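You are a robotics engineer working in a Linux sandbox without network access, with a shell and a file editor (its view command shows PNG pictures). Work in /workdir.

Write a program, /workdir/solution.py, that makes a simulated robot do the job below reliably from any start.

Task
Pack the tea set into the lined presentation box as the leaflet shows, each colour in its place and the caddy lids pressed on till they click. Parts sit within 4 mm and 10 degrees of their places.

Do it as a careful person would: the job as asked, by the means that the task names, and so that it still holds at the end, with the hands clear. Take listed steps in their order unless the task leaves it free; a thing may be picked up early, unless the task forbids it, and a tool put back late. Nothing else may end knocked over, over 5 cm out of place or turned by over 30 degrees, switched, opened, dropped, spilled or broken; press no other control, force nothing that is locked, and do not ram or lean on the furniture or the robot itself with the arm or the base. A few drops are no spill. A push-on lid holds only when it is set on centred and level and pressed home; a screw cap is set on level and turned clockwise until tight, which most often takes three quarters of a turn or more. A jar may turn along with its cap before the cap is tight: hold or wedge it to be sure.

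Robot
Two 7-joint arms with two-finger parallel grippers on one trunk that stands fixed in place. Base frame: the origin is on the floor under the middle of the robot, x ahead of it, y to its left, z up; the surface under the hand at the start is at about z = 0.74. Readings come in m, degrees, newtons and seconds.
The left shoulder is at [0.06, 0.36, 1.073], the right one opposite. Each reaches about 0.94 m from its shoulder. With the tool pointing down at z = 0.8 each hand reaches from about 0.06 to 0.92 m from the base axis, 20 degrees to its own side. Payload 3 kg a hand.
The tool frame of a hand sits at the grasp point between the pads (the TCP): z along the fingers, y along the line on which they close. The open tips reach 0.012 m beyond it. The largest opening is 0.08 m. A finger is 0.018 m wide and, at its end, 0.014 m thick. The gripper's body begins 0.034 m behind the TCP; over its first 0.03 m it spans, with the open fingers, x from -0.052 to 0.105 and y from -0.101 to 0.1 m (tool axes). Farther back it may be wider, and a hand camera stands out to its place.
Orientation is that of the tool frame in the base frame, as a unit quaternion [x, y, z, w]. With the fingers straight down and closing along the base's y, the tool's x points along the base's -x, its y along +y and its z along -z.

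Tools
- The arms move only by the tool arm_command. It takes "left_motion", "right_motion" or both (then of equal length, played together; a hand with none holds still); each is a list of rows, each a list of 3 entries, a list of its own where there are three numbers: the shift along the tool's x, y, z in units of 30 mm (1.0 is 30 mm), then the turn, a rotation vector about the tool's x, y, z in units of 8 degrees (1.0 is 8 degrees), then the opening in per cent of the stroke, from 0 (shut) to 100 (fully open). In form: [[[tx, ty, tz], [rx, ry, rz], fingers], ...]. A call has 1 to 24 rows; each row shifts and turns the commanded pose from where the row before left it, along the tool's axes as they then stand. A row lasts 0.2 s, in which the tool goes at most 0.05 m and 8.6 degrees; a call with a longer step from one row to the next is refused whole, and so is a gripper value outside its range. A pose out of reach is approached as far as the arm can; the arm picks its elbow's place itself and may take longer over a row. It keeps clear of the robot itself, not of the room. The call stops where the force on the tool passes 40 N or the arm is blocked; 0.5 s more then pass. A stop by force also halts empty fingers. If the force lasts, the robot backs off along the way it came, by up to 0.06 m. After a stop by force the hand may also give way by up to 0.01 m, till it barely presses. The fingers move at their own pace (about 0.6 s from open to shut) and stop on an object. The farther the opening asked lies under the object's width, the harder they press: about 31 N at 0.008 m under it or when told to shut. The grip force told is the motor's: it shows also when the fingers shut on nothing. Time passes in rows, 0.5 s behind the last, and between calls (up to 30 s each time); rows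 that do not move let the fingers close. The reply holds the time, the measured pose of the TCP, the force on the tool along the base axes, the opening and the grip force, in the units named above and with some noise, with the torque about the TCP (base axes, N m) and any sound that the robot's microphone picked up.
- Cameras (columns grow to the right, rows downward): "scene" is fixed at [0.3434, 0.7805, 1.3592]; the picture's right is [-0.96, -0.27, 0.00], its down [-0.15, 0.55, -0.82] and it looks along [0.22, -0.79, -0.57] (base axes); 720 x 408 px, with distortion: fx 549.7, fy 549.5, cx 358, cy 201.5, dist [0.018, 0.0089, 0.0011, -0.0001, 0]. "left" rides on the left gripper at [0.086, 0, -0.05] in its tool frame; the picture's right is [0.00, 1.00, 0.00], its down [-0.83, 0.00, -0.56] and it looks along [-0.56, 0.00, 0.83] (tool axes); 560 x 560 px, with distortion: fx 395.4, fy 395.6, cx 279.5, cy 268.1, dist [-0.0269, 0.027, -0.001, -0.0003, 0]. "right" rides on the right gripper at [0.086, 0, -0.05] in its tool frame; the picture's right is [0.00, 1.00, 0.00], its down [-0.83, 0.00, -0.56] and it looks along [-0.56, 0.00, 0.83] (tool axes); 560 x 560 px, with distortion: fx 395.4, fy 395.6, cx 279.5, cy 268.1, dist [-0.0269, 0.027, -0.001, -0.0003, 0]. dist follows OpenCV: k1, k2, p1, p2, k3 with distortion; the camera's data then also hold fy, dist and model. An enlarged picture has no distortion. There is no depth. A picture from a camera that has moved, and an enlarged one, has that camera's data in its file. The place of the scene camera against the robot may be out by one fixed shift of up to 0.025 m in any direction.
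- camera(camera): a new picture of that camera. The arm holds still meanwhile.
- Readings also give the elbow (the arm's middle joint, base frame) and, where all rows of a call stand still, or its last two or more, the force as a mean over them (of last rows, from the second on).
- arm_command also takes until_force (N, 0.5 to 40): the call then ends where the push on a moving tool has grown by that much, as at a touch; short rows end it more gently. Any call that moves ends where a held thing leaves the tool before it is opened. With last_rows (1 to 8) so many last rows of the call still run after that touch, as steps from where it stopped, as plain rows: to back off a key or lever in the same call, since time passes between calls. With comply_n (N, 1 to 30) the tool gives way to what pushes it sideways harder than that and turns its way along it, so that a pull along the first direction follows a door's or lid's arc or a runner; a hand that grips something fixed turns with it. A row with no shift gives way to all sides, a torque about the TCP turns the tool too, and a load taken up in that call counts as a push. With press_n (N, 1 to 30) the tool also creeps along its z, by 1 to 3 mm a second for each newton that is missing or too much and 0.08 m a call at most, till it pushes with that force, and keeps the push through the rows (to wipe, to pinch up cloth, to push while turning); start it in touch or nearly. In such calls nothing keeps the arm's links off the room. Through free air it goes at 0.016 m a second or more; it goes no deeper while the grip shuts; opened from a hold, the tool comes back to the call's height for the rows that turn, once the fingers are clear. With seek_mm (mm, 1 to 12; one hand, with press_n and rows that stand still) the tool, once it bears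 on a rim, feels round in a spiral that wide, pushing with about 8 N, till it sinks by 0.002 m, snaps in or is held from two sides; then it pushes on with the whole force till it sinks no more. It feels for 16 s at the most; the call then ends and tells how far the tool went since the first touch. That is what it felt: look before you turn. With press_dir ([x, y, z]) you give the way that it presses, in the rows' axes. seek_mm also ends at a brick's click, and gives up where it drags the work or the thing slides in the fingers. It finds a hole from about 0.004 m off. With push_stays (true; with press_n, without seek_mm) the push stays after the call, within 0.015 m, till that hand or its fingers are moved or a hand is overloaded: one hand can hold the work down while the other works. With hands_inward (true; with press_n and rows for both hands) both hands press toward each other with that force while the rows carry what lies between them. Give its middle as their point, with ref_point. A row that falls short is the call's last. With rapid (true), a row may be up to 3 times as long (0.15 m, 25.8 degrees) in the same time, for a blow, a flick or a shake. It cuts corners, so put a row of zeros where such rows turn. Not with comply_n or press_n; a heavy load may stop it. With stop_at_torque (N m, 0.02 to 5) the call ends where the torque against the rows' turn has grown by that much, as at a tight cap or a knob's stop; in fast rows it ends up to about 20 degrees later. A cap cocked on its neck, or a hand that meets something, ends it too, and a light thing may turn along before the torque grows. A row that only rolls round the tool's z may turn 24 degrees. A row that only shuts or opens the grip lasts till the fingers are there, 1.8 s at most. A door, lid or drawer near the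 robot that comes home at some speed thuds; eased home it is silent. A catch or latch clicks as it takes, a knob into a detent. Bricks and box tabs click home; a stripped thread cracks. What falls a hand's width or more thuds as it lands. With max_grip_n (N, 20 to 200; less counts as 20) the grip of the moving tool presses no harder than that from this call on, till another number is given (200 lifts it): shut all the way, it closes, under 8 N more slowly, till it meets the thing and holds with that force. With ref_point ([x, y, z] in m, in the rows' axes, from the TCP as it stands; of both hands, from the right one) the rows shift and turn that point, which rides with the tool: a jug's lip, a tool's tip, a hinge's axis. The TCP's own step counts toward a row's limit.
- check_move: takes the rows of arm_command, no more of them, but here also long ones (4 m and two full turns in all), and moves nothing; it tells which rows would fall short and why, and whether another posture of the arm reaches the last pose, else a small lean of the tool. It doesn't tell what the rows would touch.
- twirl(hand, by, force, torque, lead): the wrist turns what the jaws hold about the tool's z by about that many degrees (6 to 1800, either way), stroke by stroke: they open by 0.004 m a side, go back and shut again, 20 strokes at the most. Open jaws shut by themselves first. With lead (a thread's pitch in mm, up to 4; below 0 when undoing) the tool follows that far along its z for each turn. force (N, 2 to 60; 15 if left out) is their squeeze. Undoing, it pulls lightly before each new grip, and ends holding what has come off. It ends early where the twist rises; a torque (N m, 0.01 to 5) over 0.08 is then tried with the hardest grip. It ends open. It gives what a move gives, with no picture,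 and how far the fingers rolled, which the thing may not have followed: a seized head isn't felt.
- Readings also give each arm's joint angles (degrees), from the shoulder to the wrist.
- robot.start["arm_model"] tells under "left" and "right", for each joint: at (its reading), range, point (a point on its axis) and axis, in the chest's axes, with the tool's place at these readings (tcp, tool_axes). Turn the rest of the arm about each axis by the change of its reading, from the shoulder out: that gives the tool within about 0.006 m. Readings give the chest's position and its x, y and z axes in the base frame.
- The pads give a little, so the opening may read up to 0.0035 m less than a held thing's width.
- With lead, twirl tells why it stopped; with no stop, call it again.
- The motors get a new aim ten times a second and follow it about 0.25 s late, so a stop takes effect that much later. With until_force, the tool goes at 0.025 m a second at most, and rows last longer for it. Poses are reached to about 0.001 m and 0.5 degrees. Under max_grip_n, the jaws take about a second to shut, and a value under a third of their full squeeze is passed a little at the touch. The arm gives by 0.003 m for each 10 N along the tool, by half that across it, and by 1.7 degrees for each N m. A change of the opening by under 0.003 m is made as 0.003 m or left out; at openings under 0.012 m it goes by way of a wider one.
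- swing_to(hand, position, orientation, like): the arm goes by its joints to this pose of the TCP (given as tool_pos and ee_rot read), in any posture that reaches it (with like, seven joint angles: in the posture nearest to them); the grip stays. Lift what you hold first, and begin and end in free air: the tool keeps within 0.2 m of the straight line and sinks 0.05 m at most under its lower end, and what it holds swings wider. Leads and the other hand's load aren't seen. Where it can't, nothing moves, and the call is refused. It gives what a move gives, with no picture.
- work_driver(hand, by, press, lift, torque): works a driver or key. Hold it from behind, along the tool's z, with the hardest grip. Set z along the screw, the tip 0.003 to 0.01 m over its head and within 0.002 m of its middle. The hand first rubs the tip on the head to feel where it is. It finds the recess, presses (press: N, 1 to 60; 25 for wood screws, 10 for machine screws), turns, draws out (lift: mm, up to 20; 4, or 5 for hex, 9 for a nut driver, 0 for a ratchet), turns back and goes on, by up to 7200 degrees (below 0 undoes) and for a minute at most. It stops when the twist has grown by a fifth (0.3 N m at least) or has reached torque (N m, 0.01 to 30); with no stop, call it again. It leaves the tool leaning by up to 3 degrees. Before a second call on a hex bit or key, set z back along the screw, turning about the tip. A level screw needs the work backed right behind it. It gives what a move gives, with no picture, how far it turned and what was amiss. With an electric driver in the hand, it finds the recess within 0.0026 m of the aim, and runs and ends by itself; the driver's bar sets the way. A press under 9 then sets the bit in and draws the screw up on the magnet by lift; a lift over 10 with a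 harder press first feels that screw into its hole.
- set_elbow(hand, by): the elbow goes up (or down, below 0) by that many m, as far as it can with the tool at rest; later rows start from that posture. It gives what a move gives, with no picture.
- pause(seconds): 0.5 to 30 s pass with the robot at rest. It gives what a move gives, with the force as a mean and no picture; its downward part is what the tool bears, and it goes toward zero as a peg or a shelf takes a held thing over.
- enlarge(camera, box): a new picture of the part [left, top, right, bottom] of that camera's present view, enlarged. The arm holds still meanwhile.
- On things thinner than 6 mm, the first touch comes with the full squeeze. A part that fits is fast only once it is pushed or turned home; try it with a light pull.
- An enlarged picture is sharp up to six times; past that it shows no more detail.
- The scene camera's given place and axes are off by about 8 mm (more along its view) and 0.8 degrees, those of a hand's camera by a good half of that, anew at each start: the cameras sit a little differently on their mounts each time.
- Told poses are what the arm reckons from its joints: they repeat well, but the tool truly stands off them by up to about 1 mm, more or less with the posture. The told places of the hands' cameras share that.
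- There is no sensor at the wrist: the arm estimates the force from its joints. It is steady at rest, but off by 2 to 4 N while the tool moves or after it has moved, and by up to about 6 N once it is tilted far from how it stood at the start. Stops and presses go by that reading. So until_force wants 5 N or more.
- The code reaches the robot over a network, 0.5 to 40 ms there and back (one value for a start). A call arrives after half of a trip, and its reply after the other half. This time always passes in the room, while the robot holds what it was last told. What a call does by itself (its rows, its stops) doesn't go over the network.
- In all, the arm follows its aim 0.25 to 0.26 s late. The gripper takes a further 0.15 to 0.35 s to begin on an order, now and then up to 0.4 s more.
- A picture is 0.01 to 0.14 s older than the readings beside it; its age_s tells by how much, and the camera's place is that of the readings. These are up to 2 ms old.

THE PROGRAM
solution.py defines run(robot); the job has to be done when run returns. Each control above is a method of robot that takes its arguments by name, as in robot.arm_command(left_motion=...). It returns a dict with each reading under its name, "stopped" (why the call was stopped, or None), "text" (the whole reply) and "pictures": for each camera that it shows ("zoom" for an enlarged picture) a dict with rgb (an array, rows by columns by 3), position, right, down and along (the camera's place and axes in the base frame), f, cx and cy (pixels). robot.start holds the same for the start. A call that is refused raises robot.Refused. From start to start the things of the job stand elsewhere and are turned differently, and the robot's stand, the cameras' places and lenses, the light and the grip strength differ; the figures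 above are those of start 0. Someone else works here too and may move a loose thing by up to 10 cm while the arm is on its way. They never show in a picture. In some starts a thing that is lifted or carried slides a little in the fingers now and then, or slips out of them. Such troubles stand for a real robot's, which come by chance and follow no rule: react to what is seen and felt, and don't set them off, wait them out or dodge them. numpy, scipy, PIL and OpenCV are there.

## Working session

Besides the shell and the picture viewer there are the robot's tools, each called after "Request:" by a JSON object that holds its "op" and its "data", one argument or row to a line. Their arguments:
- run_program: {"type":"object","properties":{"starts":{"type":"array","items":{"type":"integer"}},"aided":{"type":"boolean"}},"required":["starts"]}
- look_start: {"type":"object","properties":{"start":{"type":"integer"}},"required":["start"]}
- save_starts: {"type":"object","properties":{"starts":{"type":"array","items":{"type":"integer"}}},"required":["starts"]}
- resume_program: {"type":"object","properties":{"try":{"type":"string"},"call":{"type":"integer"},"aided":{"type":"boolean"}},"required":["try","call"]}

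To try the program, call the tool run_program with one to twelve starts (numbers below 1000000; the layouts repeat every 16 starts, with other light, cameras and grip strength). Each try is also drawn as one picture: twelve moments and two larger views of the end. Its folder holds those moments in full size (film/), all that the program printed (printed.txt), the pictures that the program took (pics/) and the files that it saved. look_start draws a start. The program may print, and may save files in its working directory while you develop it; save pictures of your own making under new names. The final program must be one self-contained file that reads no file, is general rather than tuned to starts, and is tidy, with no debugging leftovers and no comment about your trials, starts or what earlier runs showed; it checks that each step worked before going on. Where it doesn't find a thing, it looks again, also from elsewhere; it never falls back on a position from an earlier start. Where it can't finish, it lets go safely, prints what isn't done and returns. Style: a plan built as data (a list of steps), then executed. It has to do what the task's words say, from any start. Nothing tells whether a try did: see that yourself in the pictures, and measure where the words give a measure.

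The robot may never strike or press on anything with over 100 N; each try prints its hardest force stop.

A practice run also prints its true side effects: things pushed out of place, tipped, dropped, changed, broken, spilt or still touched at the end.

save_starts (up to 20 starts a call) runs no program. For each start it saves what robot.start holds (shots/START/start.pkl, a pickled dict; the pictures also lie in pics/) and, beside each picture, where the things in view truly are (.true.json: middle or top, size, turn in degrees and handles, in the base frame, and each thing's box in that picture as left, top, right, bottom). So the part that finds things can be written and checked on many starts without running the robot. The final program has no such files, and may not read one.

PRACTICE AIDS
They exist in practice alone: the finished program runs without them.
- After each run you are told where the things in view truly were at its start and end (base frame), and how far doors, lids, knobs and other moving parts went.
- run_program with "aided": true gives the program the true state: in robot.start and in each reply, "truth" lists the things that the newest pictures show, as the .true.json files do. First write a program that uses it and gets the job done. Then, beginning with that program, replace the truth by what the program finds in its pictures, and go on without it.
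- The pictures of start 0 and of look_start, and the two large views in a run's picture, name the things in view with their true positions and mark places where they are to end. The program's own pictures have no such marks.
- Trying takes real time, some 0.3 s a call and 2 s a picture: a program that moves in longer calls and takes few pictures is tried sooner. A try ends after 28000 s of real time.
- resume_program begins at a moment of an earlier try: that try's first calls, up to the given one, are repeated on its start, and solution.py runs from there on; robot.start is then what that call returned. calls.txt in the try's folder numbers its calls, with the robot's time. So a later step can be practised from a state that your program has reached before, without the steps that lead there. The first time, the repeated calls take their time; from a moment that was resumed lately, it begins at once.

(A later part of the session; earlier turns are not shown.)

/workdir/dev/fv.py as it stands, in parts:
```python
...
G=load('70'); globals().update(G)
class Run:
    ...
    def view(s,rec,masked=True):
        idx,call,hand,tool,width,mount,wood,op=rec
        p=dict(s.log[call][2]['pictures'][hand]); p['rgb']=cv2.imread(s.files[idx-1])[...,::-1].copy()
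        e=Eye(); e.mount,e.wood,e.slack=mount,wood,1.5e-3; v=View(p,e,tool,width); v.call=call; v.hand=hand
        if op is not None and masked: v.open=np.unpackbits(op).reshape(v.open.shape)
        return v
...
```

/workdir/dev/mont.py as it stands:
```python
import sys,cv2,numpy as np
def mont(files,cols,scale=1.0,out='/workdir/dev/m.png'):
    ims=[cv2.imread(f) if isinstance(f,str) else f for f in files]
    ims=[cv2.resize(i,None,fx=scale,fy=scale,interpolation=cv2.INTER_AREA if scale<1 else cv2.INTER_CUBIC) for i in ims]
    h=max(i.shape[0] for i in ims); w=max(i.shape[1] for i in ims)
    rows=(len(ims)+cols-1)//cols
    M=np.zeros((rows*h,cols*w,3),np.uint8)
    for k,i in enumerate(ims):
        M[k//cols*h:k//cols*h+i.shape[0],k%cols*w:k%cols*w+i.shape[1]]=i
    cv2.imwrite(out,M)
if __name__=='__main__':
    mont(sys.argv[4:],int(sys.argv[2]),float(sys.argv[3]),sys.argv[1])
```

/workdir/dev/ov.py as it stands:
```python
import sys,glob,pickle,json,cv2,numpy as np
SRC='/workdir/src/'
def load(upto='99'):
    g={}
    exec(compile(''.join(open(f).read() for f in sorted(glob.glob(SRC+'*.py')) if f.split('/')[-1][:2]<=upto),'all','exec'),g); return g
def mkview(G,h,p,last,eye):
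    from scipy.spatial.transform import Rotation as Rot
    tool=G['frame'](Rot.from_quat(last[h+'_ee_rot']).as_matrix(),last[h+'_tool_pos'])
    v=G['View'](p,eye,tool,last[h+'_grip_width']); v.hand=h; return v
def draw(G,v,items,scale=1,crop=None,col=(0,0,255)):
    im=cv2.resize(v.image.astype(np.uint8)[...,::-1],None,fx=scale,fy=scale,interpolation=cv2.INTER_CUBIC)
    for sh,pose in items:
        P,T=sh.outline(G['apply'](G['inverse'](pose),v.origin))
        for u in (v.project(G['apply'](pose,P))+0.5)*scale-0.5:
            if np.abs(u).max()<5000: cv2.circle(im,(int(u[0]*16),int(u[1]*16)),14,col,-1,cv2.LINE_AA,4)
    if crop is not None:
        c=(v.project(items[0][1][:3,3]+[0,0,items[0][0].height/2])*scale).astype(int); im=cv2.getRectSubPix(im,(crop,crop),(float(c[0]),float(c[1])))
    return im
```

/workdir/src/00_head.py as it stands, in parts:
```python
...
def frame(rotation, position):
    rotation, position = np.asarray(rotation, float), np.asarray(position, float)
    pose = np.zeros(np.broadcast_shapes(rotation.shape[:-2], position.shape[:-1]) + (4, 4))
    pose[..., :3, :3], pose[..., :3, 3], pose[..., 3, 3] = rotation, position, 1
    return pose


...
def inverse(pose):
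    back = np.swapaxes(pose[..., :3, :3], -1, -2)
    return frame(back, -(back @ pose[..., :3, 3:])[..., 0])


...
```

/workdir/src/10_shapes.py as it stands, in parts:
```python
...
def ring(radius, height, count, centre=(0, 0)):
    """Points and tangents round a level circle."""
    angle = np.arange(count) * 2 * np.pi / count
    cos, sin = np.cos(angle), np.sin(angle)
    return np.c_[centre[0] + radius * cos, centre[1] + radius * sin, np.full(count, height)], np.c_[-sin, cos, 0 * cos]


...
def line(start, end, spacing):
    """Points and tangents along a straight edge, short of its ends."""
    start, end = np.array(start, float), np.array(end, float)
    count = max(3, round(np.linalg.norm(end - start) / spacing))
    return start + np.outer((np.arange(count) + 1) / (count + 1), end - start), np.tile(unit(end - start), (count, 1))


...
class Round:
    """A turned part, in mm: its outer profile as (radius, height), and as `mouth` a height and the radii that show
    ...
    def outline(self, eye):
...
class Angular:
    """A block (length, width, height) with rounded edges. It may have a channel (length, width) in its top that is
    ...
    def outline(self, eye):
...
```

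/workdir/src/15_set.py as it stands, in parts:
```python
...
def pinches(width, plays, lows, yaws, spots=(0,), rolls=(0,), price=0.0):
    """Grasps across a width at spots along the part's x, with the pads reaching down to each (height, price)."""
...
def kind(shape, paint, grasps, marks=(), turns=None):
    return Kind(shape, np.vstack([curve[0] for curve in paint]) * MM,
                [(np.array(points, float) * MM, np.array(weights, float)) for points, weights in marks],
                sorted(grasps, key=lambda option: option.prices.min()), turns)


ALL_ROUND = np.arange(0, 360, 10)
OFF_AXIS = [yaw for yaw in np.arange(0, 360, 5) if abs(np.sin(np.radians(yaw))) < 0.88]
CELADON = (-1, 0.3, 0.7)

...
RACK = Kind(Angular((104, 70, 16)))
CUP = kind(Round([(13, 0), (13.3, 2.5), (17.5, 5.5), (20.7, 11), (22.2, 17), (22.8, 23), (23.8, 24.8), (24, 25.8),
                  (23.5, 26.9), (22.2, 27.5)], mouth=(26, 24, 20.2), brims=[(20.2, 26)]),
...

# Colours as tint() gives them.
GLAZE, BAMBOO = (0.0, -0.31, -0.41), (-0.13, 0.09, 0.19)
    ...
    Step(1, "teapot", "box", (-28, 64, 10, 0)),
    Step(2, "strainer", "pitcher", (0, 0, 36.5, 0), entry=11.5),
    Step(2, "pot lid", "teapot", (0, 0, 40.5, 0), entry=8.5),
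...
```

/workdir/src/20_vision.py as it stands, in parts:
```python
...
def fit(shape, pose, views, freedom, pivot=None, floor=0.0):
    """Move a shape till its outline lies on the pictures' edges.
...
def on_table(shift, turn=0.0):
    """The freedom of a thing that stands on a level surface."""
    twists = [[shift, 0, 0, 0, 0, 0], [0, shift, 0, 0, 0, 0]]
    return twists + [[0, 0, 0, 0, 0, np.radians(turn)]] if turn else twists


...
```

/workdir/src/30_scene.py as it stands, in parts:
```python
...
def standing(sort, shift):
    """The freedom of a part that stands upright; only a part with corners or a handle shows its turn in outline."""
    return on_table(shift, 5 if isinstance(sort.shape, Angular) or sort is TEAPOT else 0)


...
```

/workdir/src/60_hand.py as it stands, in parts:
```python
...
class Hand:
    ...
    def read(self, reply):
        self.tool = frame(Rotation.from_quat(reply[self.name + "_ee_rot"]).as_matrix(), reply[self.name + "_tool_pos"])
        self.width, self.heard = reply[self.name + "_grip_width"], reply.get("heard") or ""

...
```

View /workdir/dev/a.png

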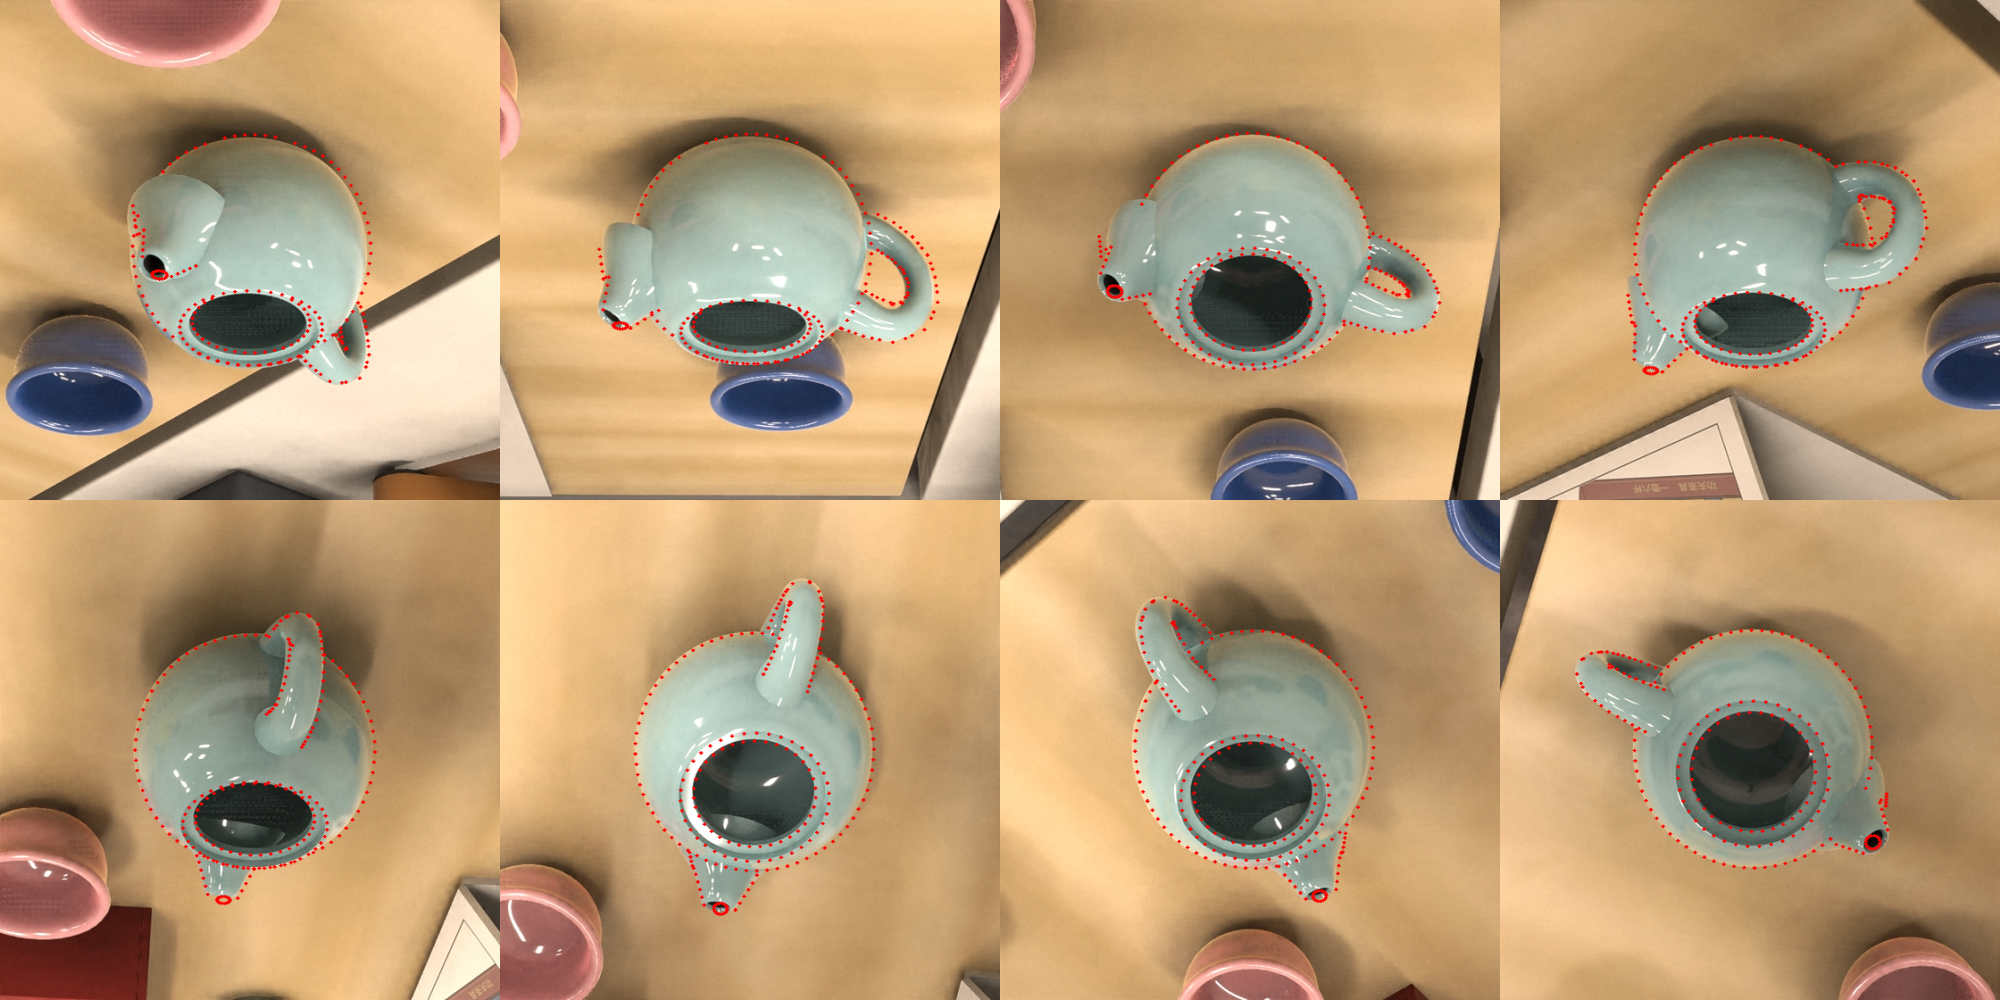

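```bash
cd /workdir; python3 - <<'E'
s=open('src/15_set.py').read()
a=s.index('CUP = kind('); b=s.index('# Colours as tint')
new='''CUP = kind(Round([(13, 0), (13.3, 2.5), (18.5, 5.5), (21.4, 11), (22.4, 17), (22.8, 23), (23.8, 24.7), (24.2, 25.8),
                  (23.6, 27.2), (22.3, 27.7)], mouth=(26, 24, 20.2), brims=[(20.2, 26), (24.1, 25.7)]),
           [ring(22, 27.3, 16), ring(18, 20, 16)],
           pinches(48, (18, 10, 5), [(16, 0), (18, 0.4), (20.5, 1.5)], ALL_ROUND))
CADDY = kind(Round([(22.3, 0), (23, 0.7), (23, 49.6), (22.6, 50)], mouth=(50, 23, 20.3), circles=[(20.3, 50)]),
             [ring(21.6, 50, 24)], pinches(46, (18, 10, 5), [(30, 0), (37, 1)], ALL_ROUND))
CADDY_LID = kind(Round([(19, 0), (19, 5.9), (23.1, 6), (23.1, 15.6), (22.7, 16.6), (21.7, 17), (0, 17.1)],
                       mouth=(15, 23.1)),
                 [ring(14, 17, 16)], pinches(46.2, (18, 10, 5), [(7, 0)], ALL_ROUND))
PITCHER = kind(Round([(21, 0), (24.4, 3), (25.7, 8), (26.2, 15), (25.8, 22), (25, 30), (24.3, 38), (24.4, 44),
                      (25.1, 47), (25.1, 47.7)], mouth=(48, 25, 22.1), brims=[(22.1, 47.7), (25.1, 47.4)], beak=3.3),
               [ring(23.5, 48, 24)], pinches(50, (18, 10, 6), [(27.5, 0), (33, 0.5), (39, 1.5)], OFF_AXIS),
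               marks=[([(27, y, 47.7) for y in (-1.5, 0, 1.5)], CELADON),
                      ([(23.5, y, 47.7) for y in (-1, 1)], (0, 0, -0.5))], turns=(0,))
STRAINER = kind(Round([(12.5, 0), (20, 12.6), (29, 12.7), (29, 20)], mouth=(19, 29, 27, 17.7),
                      circles=[(26.9, 20), (17.9, 14.5), (11.5, 3.3)], brims=[(29, 20)]),
                [ring(21, 14.5, 16), ring(28, 20, 16)],
                pinches(58, (16, 10, 5), [(5, 0), (9, 0.3), (12.5, 1)], ALL_ROUND))
POT_LID = kind(Round([(13.6, 0), (13.6, 6), (17.3, 6.1), (17.7, 7.2), (16.2, 8.9), (10, 12), (3.2, 13.5), (3, 17),
                      (4.5, 19.5), (5, 21.5), (4.5, 24.5), (2.5, 26.5), (0, 27)], mouth=(7.5, 17.6),
                     circles=[(1.7, 12, 8.7)], brims=[(17.6, 7.5)]),
               [ring(13, 11, 16)], pinches(10.5, (16, 8), [(15.5, 0), (17.5, 1)], ALL_ROUND),
               marks=[(ring(0.7, 12, 5, (8.7, 0))[0], (0, -0.5, -0.5))], turns=(0,))
HANDLE = [(-27, 39.3, 5.8), (-32, 41.6, 5.4), (-38, 42.3, 5), (-43.4, 39.8, 4.5), (-46.4, 34.4, 4.1), (-46.8, 28.5, 3.8),
          (-45.3, 23.2, 3.9), (-41.9, 19, 4.2), (-37.4, 15.7, 4.4), (-30, 13.5, 4.8)]
SPOUT = [(28.5, 26, 10), (30.3, 38, 7.8), (33.8, 46.5, 4.4)]
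TEAPOT = kind(Round([(20, 0), (21, 2.5), (27, 7), (30, 13), (31.5, 19), (31.8, 25), (31, 31), (28.9, 37), (25.7, 42),
                     (21.5, 45.5), (19.3, 47.9), (18.6, 48.7)], mouth=(47, 19.5, 15),
                    circles=[(15.1, 46.7), (18.2, 48.7)], tubes=[HANDLE, SPOUT]),
              [ring(24, 43, 16)], pinches(63.2, (16, 10, 5), [(16.5, 0), (19.5, 0.7)], OFF_AXIS),
              marks=[([(x, 0, z) for x, z, _ in HANDLE[2:8]], CELADON)], turns=(0,))
COASTER = kind(Angular((7, 54, 54), rounding=1.8, disc=20), [line((0, -26, 54), (0, 26, 54), 3)],
               pinches(7, (10, 3.6), [(40, 0), (45, 1)], (90, 270))
               + pinches(54, (16, 8), [(38, 0)], (0, 180), price=4), turns=(0, 180))
SCOOP = kind(Angular((114, 16, 19.5), rounding=0.6, channel=(102, 10.3)),
             [line((-55, y, 19.5), (55, y, 19.5), 5) for y in (-6.5, 6.5)],
             pinches(16, (14, 6), [(11, 0), (14, 1)], (0, 180), range(-48, 49, 16))
             + pinches(16, (22, 12), [(8, 0), (11, 0.3), (14, 1)], (0, 180), range(-51, 52, 17), range(-20, 21, 4), 1.5),
             marks=[([(x, 0, 19.5) for x in (-55, -52, -49, -47)], (1, 0, -0.5))], turns=(0,))

'''
s=s[:a]+new+s[b:]
s=s.replace('(0, 0, 36.5, 0), entry=11.5','(0, 0, 35, 0), entry=12.7')
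open('src/15_set.py','w').write(s)
E
cat > dev/q.py <<'E'
from fv import *
def d(a,b):
    x=inverse(a)@b; return 'd%s r%s'%((x[:3,3]*1e3).round(1).tolist(),np.degrees(Rotation.from_matrix(x[:3,:3]).as_rotvec()).round(1).tolist())
for run in sys.argv[1:]:
    R=Run(run); seen=set()
    for f in R.fits:
        if f['pivot'] is None: continue
        c=f['views'][0][1]
        if c in seen: continue
        seen.add(c); v=R.view(f['views'][0]); m=fit(G[f['name']].shape,f['pose'],[v],f['freedom'],f['pivot'],f['floor'])
        T=frame(v.tool[:3,:3],f['pose'][:3,3]); dd=lambda o:d(T,o@inverse(f['pose'])@T)
        print(c,v.hand[0],f['name'],'old %.2f'%f['score'],dd(f['out']),'| new %.2f %.2f'%(m.score,m.seen),dd(m.pose))
E
cd dev; export OMP_NUM_THREADS=1 OPENBLAS_NUM_THREADS=1; python3 q.py 011_start5 011_start9
```

```text
37 l TEAPOT old 0.76 d[2.5, -0.1, -1.2] r[0.0, 1.3, -1.3] | new 0.87 0.47 d[0.3, 0.1, -0.4] r[0.0, 0.2, -1.6]
42 l TEAPOT old 0.79 d[0.2, -0.1, 0.1] r[0.0, -0.5, 0.1] | new 0.87 0.46 d[-2.0, 0.0, 0.8] r[-0.0, -1.8, -0.5]
47 l TEAPOT old 0.77 d[-1.2, -0.0, 0.0] r[-0.0, -2.5, -0.4] | new 0.82 0.45 d[-3.1, 0.1, 0.7] r[-0.0, -3.3, -0.4]
52 l TEAPOT old 0.76 d[-2.3, 0.4, -0.0] r[0.0, -4.3, -0.3] | new 0.78 0.47 d[-4.0, 0.3, 0.5] r[0.0, -4.7, -0.4]
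66 l PITCHER old 0.70 d[1.2, -0.6, -1.2] r[-0.0, -0.3, -0.0] | new 0.83 0.75 d[-0.2, -0.6, -0.5] r[0.0, -0.3, 0.0]
80 r STRAINER old 0.60 d[0.3, -0.4, 0.9] r[0.0, -0.1, 0.0] | new 0.89 0.79 d[1.4, -0.2, 0.3] r[-0.0, 0.2, -0.0]
94 l POT_LID old 0.79 d[1.5, -0.7, -0.6] r[0.0, -0.1, 0.0] | new 0.83 0.76 d[0.0, -0.6, 0.9] r[0.0, -1.3, 0.0]
96 l POT_LID old 0.87 d[0.1, -0.1, -0.5] r[-0.0, 0.3, -0.0] | new 0.78 0.73 d[-0.5, -0.0, 0.2] r[-0.0, 1.3, 0.0]
109 l CADDY old 0.95 d[-0.6, -0.7, 0.9] r[-0.0, -0.4, 0.0] | new 0.94 0.69 d[-0.6, -0.7, 0.9] r[0.0, -0.3, -0.0]
123 r CADDY old 0.93 d[0.1, -0.2, -1.6] r[-0.0, -0.3, 0.0] | new 0.93 0.43 d[0.1, -0.2, -1.6] r[0.0, -0.3, 0.0]
137 r CADDY_LID old 0.87 d[-0.9, -0.3, -0.8] r[-0.0, 0.3, -0.0] | new 0.98 0.65 d[-0.3, -0.1, -1.2] r[-0.0, -1.3, -0.0]
152 r CADDY_LID old 0.84 d[-0.4, -0.2, -1.0] r[-0.0, 1.2, 0.0] | new 0.87 0.64 d[0.0, 0.2, -1.2] r[-0.0, -0.6, 0.0]
168 l CUP old 0.81 d[0.5, -0.7, -0.0] r[0.0, 0.5, 0.0] | new 0.82 0.71 d[0.1, -0.7, 0.5] r[0.0, 0.6, -0.0]
170 l CUP old 0.76 d[1.5, 0.2, -0.9] r[0.0, 0.9, -0.0] | new 0.86 0.71 d[-0.5, 0.3, 0.4] r[-0.0, 0.4, -0.0]
185 l CUP old 0.73 d[1.6, -0.5, -1.0] r[0.0, 0.3, -0.0] | new 0.82 0.71 d[1.2, -0.5, -0.5] r[-0.0, 0.5, -0.0]
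199 l CUP old 0.71 d[2.3, -0.3, -0.8] r[-0.0, 0.5, 0.0] | new 0.89 0.77 d[0.7, -0.4, 0.5] r[-0.0, 0.3, 0.0]
212 l CUP old 0.83 d[1.1, -0.4, -0.2] r[0.0, 1.0, 0.0] | new 0.79 0.75 d[0.4, -0.2, 0.4] r[-0.0, 0.9, -0.0]
226 l CUP old 0.73 d[1.8, -0.9, -1.3] r[-0.0, 0.4, -0.0] | new 0.92 0.77 d[0.2, -0.8, -0.1] r[-0.0, 0.1, 0.0]
240 l CUP old 0.87 d[2.2, -0.1, 0.1] r[-0.0, 1.1, -0.0] | new 0.86 0.78 d[1.3, 0.1, 0.6] r[0.0, 0.8, -0.0]
255 r SCOOP old 0.70 d[-0.2, -0.3, 0.3] r[-0.0, -0.3, -0.0] | new 0.84 0.55 d[0.4, -0.3, -0.2] r[0.0, 0.3, -0.0]
271 r COASTER old 0.82 d[-3.0, -0.1, 0.5] r[0.0, -1.3, 0.0] | new 0.85 0.79 d[-1.2, -0.1, -0.5] r[-0.0, -0.1, -0.0]
284 r COASTER old 0.85 d[-1.9, -0.5, -0.1] r[0.0, -0.7, -0.0] | new 0.83 0.79 d[0.0, -0.4, -1.3] r[-0.0, 0.2, -0.0]
297 r COASTER old 0.74 d[-2.0, -0.3, 0.0] r[-0.0, -0.2, 0.0] | new 0.79 0.79 d[-0.2, -0.4, -0.9] r[0.0, 0.3, -0.0]
302 r COASTER old 0.77 d[0.0, 0.3, -0.1] r[-0.0, 0.3, 0.0] | new 0.76 0.78 d[1.8, 0.2, -1.3] r[0.0, 0.7, -0.0]
307 r COASTER old 0.74 d[-0.3, -0.2, 0.2] r[0.0, -0.6, 0.0] | new 0.80 0.79 d[1.5, -0.2, -0.7] r[0.0, 0.2, -0.0]
312 r COASTER old 0.72 d[0.3, -0.1, -0.3] r[-0.0, 0.1, 0.0] | new 0.75 0.79 d[2.1, -0.1, -1.3] r[0.0, 0.9, 0.0]
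328 r COASTER old 0.84 d[-0.5, -0.2, -0.1] r[-0.0, -0.1, -0.0] | new 0.84 0.59 d[0.5, -0.2, -1.0] r[0.0, -1.0, 0.0]
333 r COASTER old 0.87 d[-0.4, 0.1, 0.2] r[0.0, -0.9, -0.0] | new 0.87 0.59 d[-1.0, 0.1, -0.1] r[0.0, -1.6, -0.0]
338 r COASTER old 0.91 d[-0.3, 0.2, -0.5] r[-0.0, -0.0, -0.0] | new 0.90 0.59 d[-0.9, 0.2, -0.8] r[0.0, -0.7, 0.0]
343 r COASTER old 0.92 d[0.3, -0.0, 0.3] r[-0.0, -0.0, -0.0] | new 0.91 0.59 d[-0.3, -0.0, -0.1] r[0.0, -0.6, 0.0]
356 r COASTER old 0.83 d[-2.0, 0.0, 1.0] r[0.0, -1.2, -0.0] | new 0.85 0.59 d[-0.5, 0.0, -0.2] r[-0.0, -1.1, -0.0]
361 r COASTER old 0.86 d[-0.3, -0.3, 0.1] r[-0.0, 0.2, 0.0] | new 0.88 0.59 d[1.2, -0.3, -1.1] r[0.0, 0.1, 0.0]
366 r COASTER old 0.86 d[0.1, 0.2, -0.0] r[-0.0, -0.1, -0.0] | new 0.88 0.60 d[1.6, 0.3, -1.2] r[0.0, -0.1, -0.0]
371 r COASTER old 0.85 d[0.0, -0.2, -0.2] r[0.0, 0.0, 0.0] | new 0.88 0.59 d[1.4, -0.1, -1.3] r[-0.0, 0.1, 0.0]
387 r COASTER old 0.77 d[0.3, 0.1, 0.2] r[-0.0, 0.6, -0.0] | new 0.82 0.59 d[1.1, 0.1, -0.6] r[-0.0, -0.7, -0.0]
392 r COASTER old 0.85 d[1.8, -0.3, -0.8] r[-0.0, 0.5, -0.0] | new 0.77 0.59 d[1.4, -0.3, -1.2] r[-0.0, -0.1, 0.0]
659 r COASTER old 0.70 d[3.2, -0.3, 1.4] r[0.0, 2.6, -0.0] | new 0.83 0.80 d[5.9, -0.3, -1.0] r[0.0, 6.8, 0.0]
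661 r COASTER old 0.91 d[-0.2, 0.4, -0.1] r[-0.0, -0.0, -0.0] | new 0.85 0.80 d[0.2, 0.3, 0.5] r[0.0, -2.8, 0.0]
674 r COASTER old 0.68 d[1.6, -0.3, -1.4] r[0.0, 1.4, -0.0] | new 0.67 0.80 d[4.0, -0.2, 0.4] r[0.0, 4.2, -0.0]
676 r COASTER old 0.72 d[0.2, 0.3, -1.7] r[0.0, -0.1, 0.0] | new 0.86 0.81 d[1.6, 0.2, -2.0] r[-0.0, -0.6, 0.0]
695 r COASTER old 0.78 d[-1.7, -0.3, 1.4] r[-0.0, -0.3, 0.0] | new 0.83 0.80 d[0.6, -0.2, 0.2] r[0.0, 0.5, -0.0]
700 r COASTER old 0.82 d[0.3, -0.2, 0.3] r[0.0, 0.2, -0.0] | new 0.82 0.80 d[2.7, -0.1, -0.9] r[0.0, 1.1, -0.0]
705 r COASTER old 0.78 d[0.1, 0.1, -0.3] r[-0.0, -0.0, 0.0] | new 0.81 0.80 d[2.3, 0.2, -1.5] r[-0.0, 0.8, -0.0]
710 r COASTER old 0.82 d[-0.0, -0.0, 0.4] r[0.0, -0.1, 0.0] | new 0.84 0.80 d[2.3, 0.0, -0.9] r[-0.0, 0.8, 0.0]
726 r COASTER old 0.87 d[0.0, 0.0, 0.5] r[-0.0, 0.7, -0.0] | new 0.91 0.59 d[1.5, 0.0, -0.6] r[-0.0, 0.9, 0.0]
38 l TEAPOT old 0.60 d[-1.0, -0.4, 0.6] r[-0.0, 2.5, 0.8] | new 0.74 0.33 d[-1.3, 0.6, -1.5] r[-0.0, -0.7, -0.8]
53 l PITCHER old 0.71 d[2.9, 0.5, -1.6] r[-0.0, 0.2, -0.0] | new 0.71 0.77 d[1.4, 0.4, -0.7] r[-0.0, 0.1, 0.0]
68 r STRAINER old 0.66 d[0.3, -0.1, -0.4] r[0.0, 0.9, 0.0] | new 0.83 0.74 d[0.5, -0.8, -0.7] r[0.0, 0.6, 0.0]
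82 l POT_LID old 0.81 d[1.2, -0.2, 0.0] r[0.0, -1.1, 0.0] | new 0.81 0.67 d[0.5, -0.2, 0.8] r[0.0, -0.2, -0.0]
95 l CADDY old 0.91 d[1.2, -0.5, -0.9] r[-0.0, -0.4, 0.0] | new 0.90 0.46 d[1.2, -0.5, -0.9] r[-0.0, -0.4, -0.0]
109 r CADDY old 0.93 d[-0.5, -0.3, -0.0] r[-0.0, -0.6, -0.0] | new 0.92 0.45 d[-0.5, -0.3, -0.0] r[0.0, -0.6, 0.0]
123 l CADDY_LID old 0.88 d[-1.3, -0.2, -0.0] r[-0.0, 1.6, -0.0] | new 0.94 0.65 d[0.0, -0.2, -0.9] r[0.0, 0.7, 0.0]
139 r CADDY_LID old 0.77 d[-0.7, -0.7, -0.3] r[-0.0, 1.2, -0.0] | new 0.80 0.64 d[-0.1, -0.8, -0.7] r[-0.0, -0.3, -0.0]
155 l CUP old 0.79 d[1.0, 0.2, 0.2] r[-0.0, 0.5, -0.0] | new 0.84 0.74 d[0.5, 0.2, 0.4] r[-0.0, 0.1, -0.0]
168 l CUP old 0.65 d[3.1, 1.1, -0.6] r[0.0, 1.1, -0.0] | new 0.88 0.77 d[0.7, 1.1, 0.4] r[-0.0, -0.1, -0.0]
182 l CUP old 0.80 d[3.8, 0.8, -1.0] r[0.0, 1.6, -0.0] | new 0.91 0.78 d[1.2, 0.7, 0.5] r[-0.0, 0.5, 0.0]
195 l CUP old 0.71 d[3.0, 1.2, -0.9] r[-0.0, 1.4, 0.0] | new 0.88 0.77 d[1.3, 1.1, 0.3] r[-0.0, 1.0, 0.0]
197 l CUP old 0.85 d[-0.8, -0.6, 0.2] r[0.0, 0.1, 0.0] | new 0.84 0.76 d[-2.5, -0.7, 1.3] r[-0.0, -0.4, -0.0]
210 l CUP old 0.82 d[1.4, -0.5, 0.1] r[-0.0, 1.1, 0.0] | new 0.85 0.76 d[-0.1, -0.6, 0.8] r[0.0, 0.3, 0.0]
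223 l CUP old 0.80 d[0.9, -0.1, -1.2] r[-0.0, 1.1, 0.0] | new 0.84 0.70 d[-0.3, -0.3, -0.4] r[0.0, 0.9, 0.0]
238 r SCOOP old 0.85 d[1.7, -0.3, -0.2] r[-0.0, 0.6, -0.0] | new 0.93 0.50 d[0.9, -0.4, 0.1] r[-0.0, -0.0, -0.0]
254 r COASTER old 0.83 d[-2.2, -0.7, 0.4] r[-0.0, -0.8, 0.0] | new 0.88 0.78 d[-0.3, -0.7, -0.6] r[0.0, 0.1, 0.0]
267 r COASTER old 0.88 d[-0.7, -0.0, -0.4] r[0.0, -1.1, 0.0] | new 0.90 0.56 d[-0.1, -0.2, -0.2] r[0.0, -0.7, 0.0]
280 r COASTER old 0.74 d[-1.3, -0.3, 1.4] r[-0.0, 0.0, -0.0] | new 0.82 0.79 d[0.4, -0.4, 0.3] r[-0.0, 0.5, -0.0]
285 r COASTER old 0.73 d[-0.2, 0.2, -0.2] r[0.0, 0.1, -0.0] | new 0.80 0.79 d[1.6, 0.2, -1.3] r[0.0, 0.6, 0.0]
290 r COASTER old 0.77 d[0.2, -0.1, 0.2] r[0.0, 0.1, -0.0] | new 0.78 0.79 d[2.0, -0.1, -0.9] r[0.0, 0.6, -0.0]
295 r COASTER old 0.78 d[-0.0, 0.1, 0.1] r[0.0, 0.1, -0.0] | new 0.80 0.80 d[1.8, 0.0, -1.0] r[0.0, 0.6, -0.0]
311 r COASTER old 0.89 d[0.2, -0.4, -0.3] r[0.0, -0.6, 0.0] | new 0.80 0.55 d[2.0, -0.4, -1.0] r[0.0, 1.4, 0.0]
324 r COASTER old 0.87 d[-2.2, -0.3, 1.1] r[-0.0, -1.1, -0.0] | new 0.90 0.55 d[-0.1, -0.3, -0.4] r[-0.0, 0.5, 0.0]
329 r COASTER old 0.84 d[-0.5, 0.2, 0.0] r[-0.0, -0.6, -0.0] | new 0.91 0.58 d[1.3, 0.2, -1.2] r[0.0, 0.2, -0.0]
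334 r COASTER old 0.94 d[0.3, -0.1, -0.3] r[0.0, 0.7, -0.0] | new 0.95 0.57 d[1.8, -0.1, -1.5] r[-0.0, 0.8, 0.0]
339 r COASTER old 0.89 d[-0.1, 0.2, 0.3] r[-0.0, 0.0, 0.0] | new 0.90 0.57 d[1.2, 0.2, -0.7] r[0.0, 0.1, -0.0]
355 r COASTER old 0.86 d[-0.5, 0.3, 1.5] r[-0.0, -1.1, 0.0] | new 0.83 0.57 d[1.3, 0.2, 0.1] r[-0.0, -0.1, -0.0]
360 r COASTER old 0.86 d[0.1, -0.6, 0.0] r[-0.0, -0.0, -0.0] | new 0.90 0.58 d[1.5, -0.6, -1.1] r[-0.0, 0.0, 0.0]
365 r COASTER old 0.88 d[-0.1, 0.4, -0.3] r[-0.0, -0.0, 0.0] | new 0.91 0.58 d[1.4, 0.3, -1.4] r[-0.0, 0.0, 0.0]
370 r COASTER old 0.89 d[0.3, -0.2, 0.2] r[0.0, 0.1, -0.0] | new 0.91 0.58 d[1.7, -0.2, -0.9] r[-0.0, 0.2, -0.0]
```

```bash
cd /workdir; awk '$1>=27 && $1<=60' runs/011_start5/log.txt | cut -c1-170; awk '$1>=130 && $1<=146' runs/011_start5/log.txt | cut -c1-170
```

```text
  27   37.9 STOCK 14s table 0.74 lost [] box [0.6296, 0.0006, 0.74]
  27   37.9 == CHOOSE teapot left direct price 1.6 [0.733, 0.3, 0.768] [62.0, -0.0, 0.0] open 78.8  0.3s
  29   59.8     r move n27  z 338.6 err [0.5, -0.4, -1.4] 0.5deg w 80.0 F [-0.7, 0.5, -1.1] q [-28.0, -39.0, 8.0, 153.0, 5.0, 65.0, -24.0]
  30   63.1     l move n14  z 98.9 err [-0.5, -0.9, 0.4] 0.3deg w 80.0 F [-0.7, -1.4, 1.2] q [-9.0, 40.0, 16.0, 97.0, -15.0, 44.0, 76.0]
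  31   63.1       fit TEAPOT pic [31] score 0.69 seen 1.00 d[0.2, 0.1, 0.0] r[0.0, 0.0, 0.7]
  31   63.1   final teapot left direct price 0.7 [0.733, 0.3, 0.768] [63.0, -0.0, 0.0] open 78.8  0.2s
  32   65.7     l feel n10  z 54.2 err [-0.2, 0.6, -0.3] 0.5deg w 80.0 F [0.3, -0.4, 0.3] q 
  33   68.2     l feel n10  z 28.7 err [0.2, -0.2, 0.2] 0.3deg w 80.0 F [-0.4, -0.4, -0.3] q 
  34   70.0     l move n1  z 28.8 err [0.0, -0.1, 0.1] 0.0deg w 62.0 F [-0.2, -0.6, -0.3] q 
  35   71.5     l move n5  z 59.1 err [0.0, 0.4, 0.3] 0.0deg w 62.0 F [-0.8, -0.7, 1.4] q 
  35   71.5   seat price 1.3 open 74.8 drop 0.0
  36   74.9     l move n14  z 80.4 err [0.7, -0.6, -0.1] 0.3deg w 62.0 F [-0.9, -1.6, -0.1] q [11.0, 50.0, 22.0, 84.0, -22.0, 50.0, 74.0]
  37   74.9       fit TEAPOT pic [37] score 0.76 seen 0.43 held d[1.8, -0.1, -1.2] r[0.0, 1.3, -1.3]
  37   74.9       fit TEAPOT pic [37] score 0.77 seen 0.43 held d[1.9, -0.1, -1.2] r[-0.0, 1.4, -1.3]
  37   74.9       fit TEAPOT pic [37] score 0.76 seen 0.43 held d[1.9, -0.1, -1.2] r[0.0, 1.4, -1.3]
  37   74.9       fit BOX pic [37] score 0.99 seen 0.13 d[2.2, -0.1, 0.0] r[0.0, 0.0, -0.1]
  37   74.9   seat price 1.4 open 68.8 drop 0.0
  38   76.9     l feel n7  z 57.3 err [-0.0, 0.5, -0.0] 0.3deg w 62.0 F [0.7, 0.0, 0.4] q 
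  39   79.5     l feel n12 STOP z 40.4 err [0.1, -0.0, 5.6] 0.5deg w 62.0 F [-0.7, -0.3, 1.6] q 
  40   81.2     l move n6  z 79.4 err [0.1, 0.3, 0.1] 0.0deg w 62.0 F [0.2, -1.6, 0.7] q 
  40   81.2   seat price 1.4 open 68.8 drop 0.0
  41   82.8     l move n5  z 79.0 err [0.2, -0.0, -0.3] 0.4deg w 62.0 F [-0.5, -2.6, -0.3] q 
  42   82.8       fit TEAPOT pic [42] score 0.79 seen 0.44 held d[0.4, -0.1, 0.1] r[0.0, -0.5, 0.1]
  42   82.8       fit TEAPOT pic [42] score 0.71 seen 0.55 held d[-1.2, 0.0, 2.1] r[0.0, 2.1, 0.8]
  42   82.8       fit TEAPOT pic [42] score 0.80 seen 0.43 held d[0.5, -0.1, 0.0] r[-0.0, -0.6, -0.1]
  42   82.8       fit BOX pic [42] score 0.99 seen 0.13 d[0.2, -0.4, 0.0] r[0.0, 0.0, -0.0]
  42   82.8   seat price 1.2 open 68.8 drop 0.0
  43   84.6     l feel n6  z 57.2 err [-0.4, -0.6, -0.3] 0.6deg w 62.0 F [-2.2, -1.0, -0.2] q 
  44   87.8     l feel n12 STOP z 40.0 err [-0.2, -0.7, 5.0] 0.4deg w 62.0 F [-1.1, -0.7, 1.0] q 
  45   89.5     l move n6  z 79.0 err [0.0, 1.4, -0.5] 0.6deg w 62.0 F [-1.5, -0.6, 0.5] q 
  45   89.5   seat price 1.2 open 68.8 drop 0.0
  46   91.0     l move n5  z 79.8 err [0.7, 0.3, 0.3] 0.4deg w 62.0 F [-0.6, -1.3, 0.9] q 
  47   91.0       fit TEAPOT pic [47] score 0.77 seen 0.42 held d[0.0, -0.0, -0.1] r[-0.0, -2.5, -0.4]
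  47   91.0       fit TEAPOT pic [47] score 0.77 seen 0.42 held d[0.0, -0.0, -0.1] r[-0.0, -2.6, -0.5]
  47   91.0       fit TEAPOT pic [47] score 0.72 seen 0.55 held d[-1.9, 0.0, 2.5] r[0.0, 0.9, 0.7]
  47   91.0       fit BOX pic [47] score 0.99 seen 0.14 d[-0.0, 0.1, -0.1] r[0.0, 0.0, -0.0]
  47   91.0   seat price 1.5 open 74.8 drop 0.0
  48   93.1     l feel n7  z 56.9 err [-0.1, -0.6, -0.4] 0.2deg w 62.0 F [-1.3, -0.8, 0.8] q 
  49   96.2     l feel n12 STOP z 40.3 err [0.2, -0.2, 5.5] 0.4deg w 62.0 F [-1.0, -1.5, 1.2] q 
  50   97.9     l move n6  z 78.6 err [-0.4, 1.1, -0.7] 0.5deg w 62.0 F [-0.6, -1.1, 0.0] q 
  50   97.9   seat price 1.5 open 74.8 drop 0.0
  51   99.4     l move n5  z 79.4 err [-0.1, -0.7, 0.1] 0.3deg w 62.0 F [-0.8, 0.1, 0.4] q 
  52   99.4       fit TEAPOT pic [52] score 0.76 seen 0.40 held d[-0.2, 0.4, -0.1] r[0.0, -4.3, -0.3]
  52   99.4       fit TEAPOT pic [52] score 0.76 seen 0.39 held d[-0.2, 0.3, -0.2] r[0.0, -4.5, -0.4]
  52   99.4       fit TEAPOT pic [52] score 0.78 seen 0.40 held d[-0.2, 0.3, -0.1] r[-0.0, -4.4, 0.2]
  52   99.4       fit BOX pic [52] score 0.99 seen 0.14 d[-0.2, 0.1, -0.2] r[0.0, 0.0, 0.0]
  52   99.4   seat price 2.6 open 74.8 drop 0.0
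  53  101.6     l feel n8  z 57.4 err [0.3, -0.1, 0.3] 0.3deg w 62.0 F [0.3, -1.5, 1.7] q 
  54  104.8     l feel n12 STOP z 39.3 err [-0.4, 0.2, 4.7] 0.8deg w 62.0 F [-0.5, -1.5, 0.4] q 
  55  105.9     l move n1  z 39.2 err [0.1, 0.1, -0.1] 0.7deg w 75.0 F [-1.1, -1.6, -0.7] q 
  56  108.0     l move n8  z 108.6 err [-0.7, -0.2, -0.6] 0.0deg w 75.0 F [-2.4, -0.6, 1.5] q 
  57  108.0       fit TEAPOT pic [57] score 0.60 seen 1.00 d[0.0, 1.2, 1.2] r[0.0, 0.0, -1.1]
  58  109.2     l move n3  z 119.9 err [0.0, 0.3, -0.1] 0.0deg w 75.0 F [-1.5, -0.5, 2.7] q 
  58  109.2 == CHOOSE pitcher left direct price 8.6 [0.799, 0.033, 0.781] [-28.0, 7.0, 0.0] open 67.5  0.3s
  59  112.8     l move n14  z 111.5 err [0.0, 0.2, 1.0] 0.3deg w 67.0 F [-1.5, -2.4, 0.0] q [8.0, 65.0, 29.0, 56.0, -30.0, 58.0, 7.0]
  60  112.8       fit PITCHER pic [60] score 0.68 seen 1.00 d[0.6, 1.0, 0.0] r[0.0, 0.0, 0.0]
  60  112.8   final pitcher left direct price 7.9 [0.798, 0.033, 0.781] [-25.0, 7.0, -0.0] open 67.5  0.3s
 130  241.5       fit CADDY_LID pic [130] score 0.94 seen 1.00 d[0.3, 0.2, 0.0] r[0.0, 0.0, 0.0]
 130  241.5   final red lid right direct price 0.9 [0.43, -0.28, 0.76] [40.0, -7.0, 0.0] open 64.4  0.1s
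 131  244.1     r feel n10  z 46.4 err [0.4, 0.6, 0.4] 0.3deg w 64.5 F [-1.1, 0.0, -0.9] q 
 132  246.6     r feel n10  z 19.6 err [0.2, -0.2, -0.4] 0.4deg w 64.5 F [-0.8, 0.0, -0.3] q 
 133  248.2     r move n1  z 19.5 err [-0.1, 0.0, -0.1] 0.0deg w 44.6 F [-1.0, 0.1, -0.6] q 
 134  249.7     r move n5  z 49.6 err [-0.3, 0.0, 0.1] 0.0deg w 44.6 F [0.4, 0.3, -0.8] q 
 134  249.7   seat price 1.5 open 58.4 drop 0.0
 136  256.8     r move n30  z 110.7 err [0.5, -1.4, 1.3] 0.4deg w 44.6 F [-1.1, 0.2, -0.8] q [13.0, 71.0, 49.0, 57.0, -52.0, 63.0, -154.0]
 137  256.8       fit CADDY_LID pic [137] score 0.87 seen 0.63 held d[-1.0, -0.3, -0.8] r[-0.0, 0.3, -0.0]
 137  256.8       fit CADDY pic [137] score 0.95 seen 0.56 d[0.7, 0.2, -0.5] r[0.0, 0.0, 0.0]
 137  256.8   seat price 0.4 open 58.4 drop 0.0
 138  258.5     r feel n6  z 85.9 err [-0.1, 0.4, -0.3] 0.2deg w 44.6 F [0.1, 0.3, 0.2] q 
 139  260.6     r feel n8  z 74.8 err [0.6, -0.1, 3.1] 0.3deg w 44.6 F [-2.3, -1.2, 5.3] q 
 140  263.5    TEXT heard: snap
 140  263.5     r feel n12  z 73.5 err [0.2, 0.2, 9.7] 0.2deg w 44.6 F [-9.4, -6.7, 22.0] q 
 141  265.3     r move n1  z 73.7 err [0.1, -0.3, 0.2] 0.2deg w 58.6 F [0.2, -0.1, 0.8] q 
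 142  267.4     r move n8  z 131.4 err [-1.3, 0.5, -12.3] 0.0deg w 58.6 F [-0.8, -0.3, 0.0] q 
 143  268.7     r move n4  z 143.2 err [0.5, -0.9, -0.5] 0.0deg w 58.6 F [-1.4, 0.6, -0.2] q 
 144  268.7       fit CADDY_LID pic [144] score 0.81 seen 1.00 d[0.3, 0.7, -1.5] r[0.0, 0.0, 0.0]
 144  268.7 == CHOOSE green lid right direct price 1.6 [0.854, -0.329, 0.76] [170.0, -7.0, -0.0] open 64.4  0.0s
 145  273.4     r move n20  z 90.0 err [-0.1, 0.9, -0.0] 0.3deg w 64.5 F [0.2, 0.7, -1.5] q [-20.0, 67.0, 39.0, 60.0, -44.0, 58.0, -151.0]
 146  273.4       fit CADDY_LID pic [146] score 0.92 seen 1.00 d[-0.2, 0.0, 0.0] r[0.0, 0.0, 0.0]
 146  273.4   final green lid right direct price 0.7 [0.854, -0.329, 0.76] [170.0, -7.0, -0.0] open 64.4  0.2s
```

```bash
cd /workdir; python3 - <<'E'
s=open('src/15_set.py').read()
s=s.replace('''circles=[(1.7, 12, 8.7)], brims=[(17.6, 7.5)]),
               [ring(13, 11, 16)], pinches(10.5, (16, 8), [(15.5, 0), (17.5, 1)], ALL_ROUND),''','''circles=[(1.7, 12, 8.7)], brims=[(17.6, 7.5)], tubes=[[(0, 18, 3.5), (0, 22, 5)]]),
               [ring(13, 11, 16)], pinches(10.5, (16, 8), [(15.5, 0), (17.5, 1)], VENT_IN_VIEW)
               + pinches(10.5, (16, 8), [(15.5, 0), (17.5, 1)], np.setdiff1d(ALL_ROUND, VENT_IN_VIEW), price=1.5),''')
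s=s.replace('CELADON = ','VENT_IN_VIEW = np.arange(50, 320, 10)\nCELADON = ')
open('src/15_set.py','w').write(s)
s=open('src/30_scene.py').read()
s=s.replace('''    """The freedom of a part that stands upright; only a part with corners or a handle shows its turn in outline."""
    return on_table(shift, 5 if isinstance(sort.shape, Angular) or sort is TEAPOT else 0)''','''    """The freedom of a part that stands upright."""
    return on_table(shift, 5 if sort.turns else 0)''')
open('src/30_scene.py','w').write(s)
E
cd dev; export OMP_NUM_THREADS=1 OPENBLAS_NUM_THREADS=1; (python3 t9.py 0 1 2 3 4 5 6 7 > o1.txt 2>&1 &) ; python3 t9.py 8 9 10 11 12 13 14 15 > o2.txt 2>&1; sleep 10; cat o1.txt o2.txt; python3 mont.py a.png 4 1 m0.png m3.png m5.png m6.png m8.png m9.png m12.png m15.png
```

```text
0 13.1 table 0.74 lost [] leaf [0.892 0.05 ] 5852 ['pot lid 0.8mm 4deg']
1 14.8 table 0.74 lost [] leaf [0.892 0.05 ] 5755 []
2 13.2 table 0.74 lost [] leaf [0.892 0.05 ] 5634 ['pot lid 1.5mm -4deg', 'pitcher 2.0mm 167deg']
3 13.6 table 0.74 lost [] leaf [ 0.892 -0.051] 5348 []
4 12.9 table 0.74 lost [] leaf [0.902 0.05 ] 5794 []
5 13.9 table 0.74 lost [] leaf [ 0.844 -0.011] 7080 []
6 15.3 table 0.74 lost [] leaf [ 0.893 -0.05 ] 5500 []
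7 14.3 table 0.74 lost [] leaf [ 0.848 -0.12 ] 6412 ['pot lid 1.8mm -4deg', 'red caddy 2.3mm 0deg', 'coaster 3 2.1mm -0deg']
8 12.6 table 0.74 lost [] leaf [ 0.848 -0.015] 6582 []
9 14.4 table 0.74 lost [] leaf [0.848 0.112] 6715 ['pink cup 2.4mm 0deg', 'teapot 2.3mm -0deg']
10 12.1 table 0.74 lost [] leaf [0.842 0.   ] 6469 []
11 13.5 table 0.74 lost [] leaf [ 0.892 -0.051] 5348 ['pot lid 0.8mm 7deg']
12 11.5 table 0.74 lost [] leaf [ 0.851 -0.001] 6797 []
13 13.1 table 0.74 lost [] leaf [0.842 0.001] 6428 []
14 16.1 table 0.74 lost [] leaf [ 0.841 -0.049] 6115 ['pot lid 1.5mm -3deg']
15 14.7 table 0.74 lost [] leaf [ 0.841 -0.049] 6598 ['pot lid 1.5mm 5deg']
```

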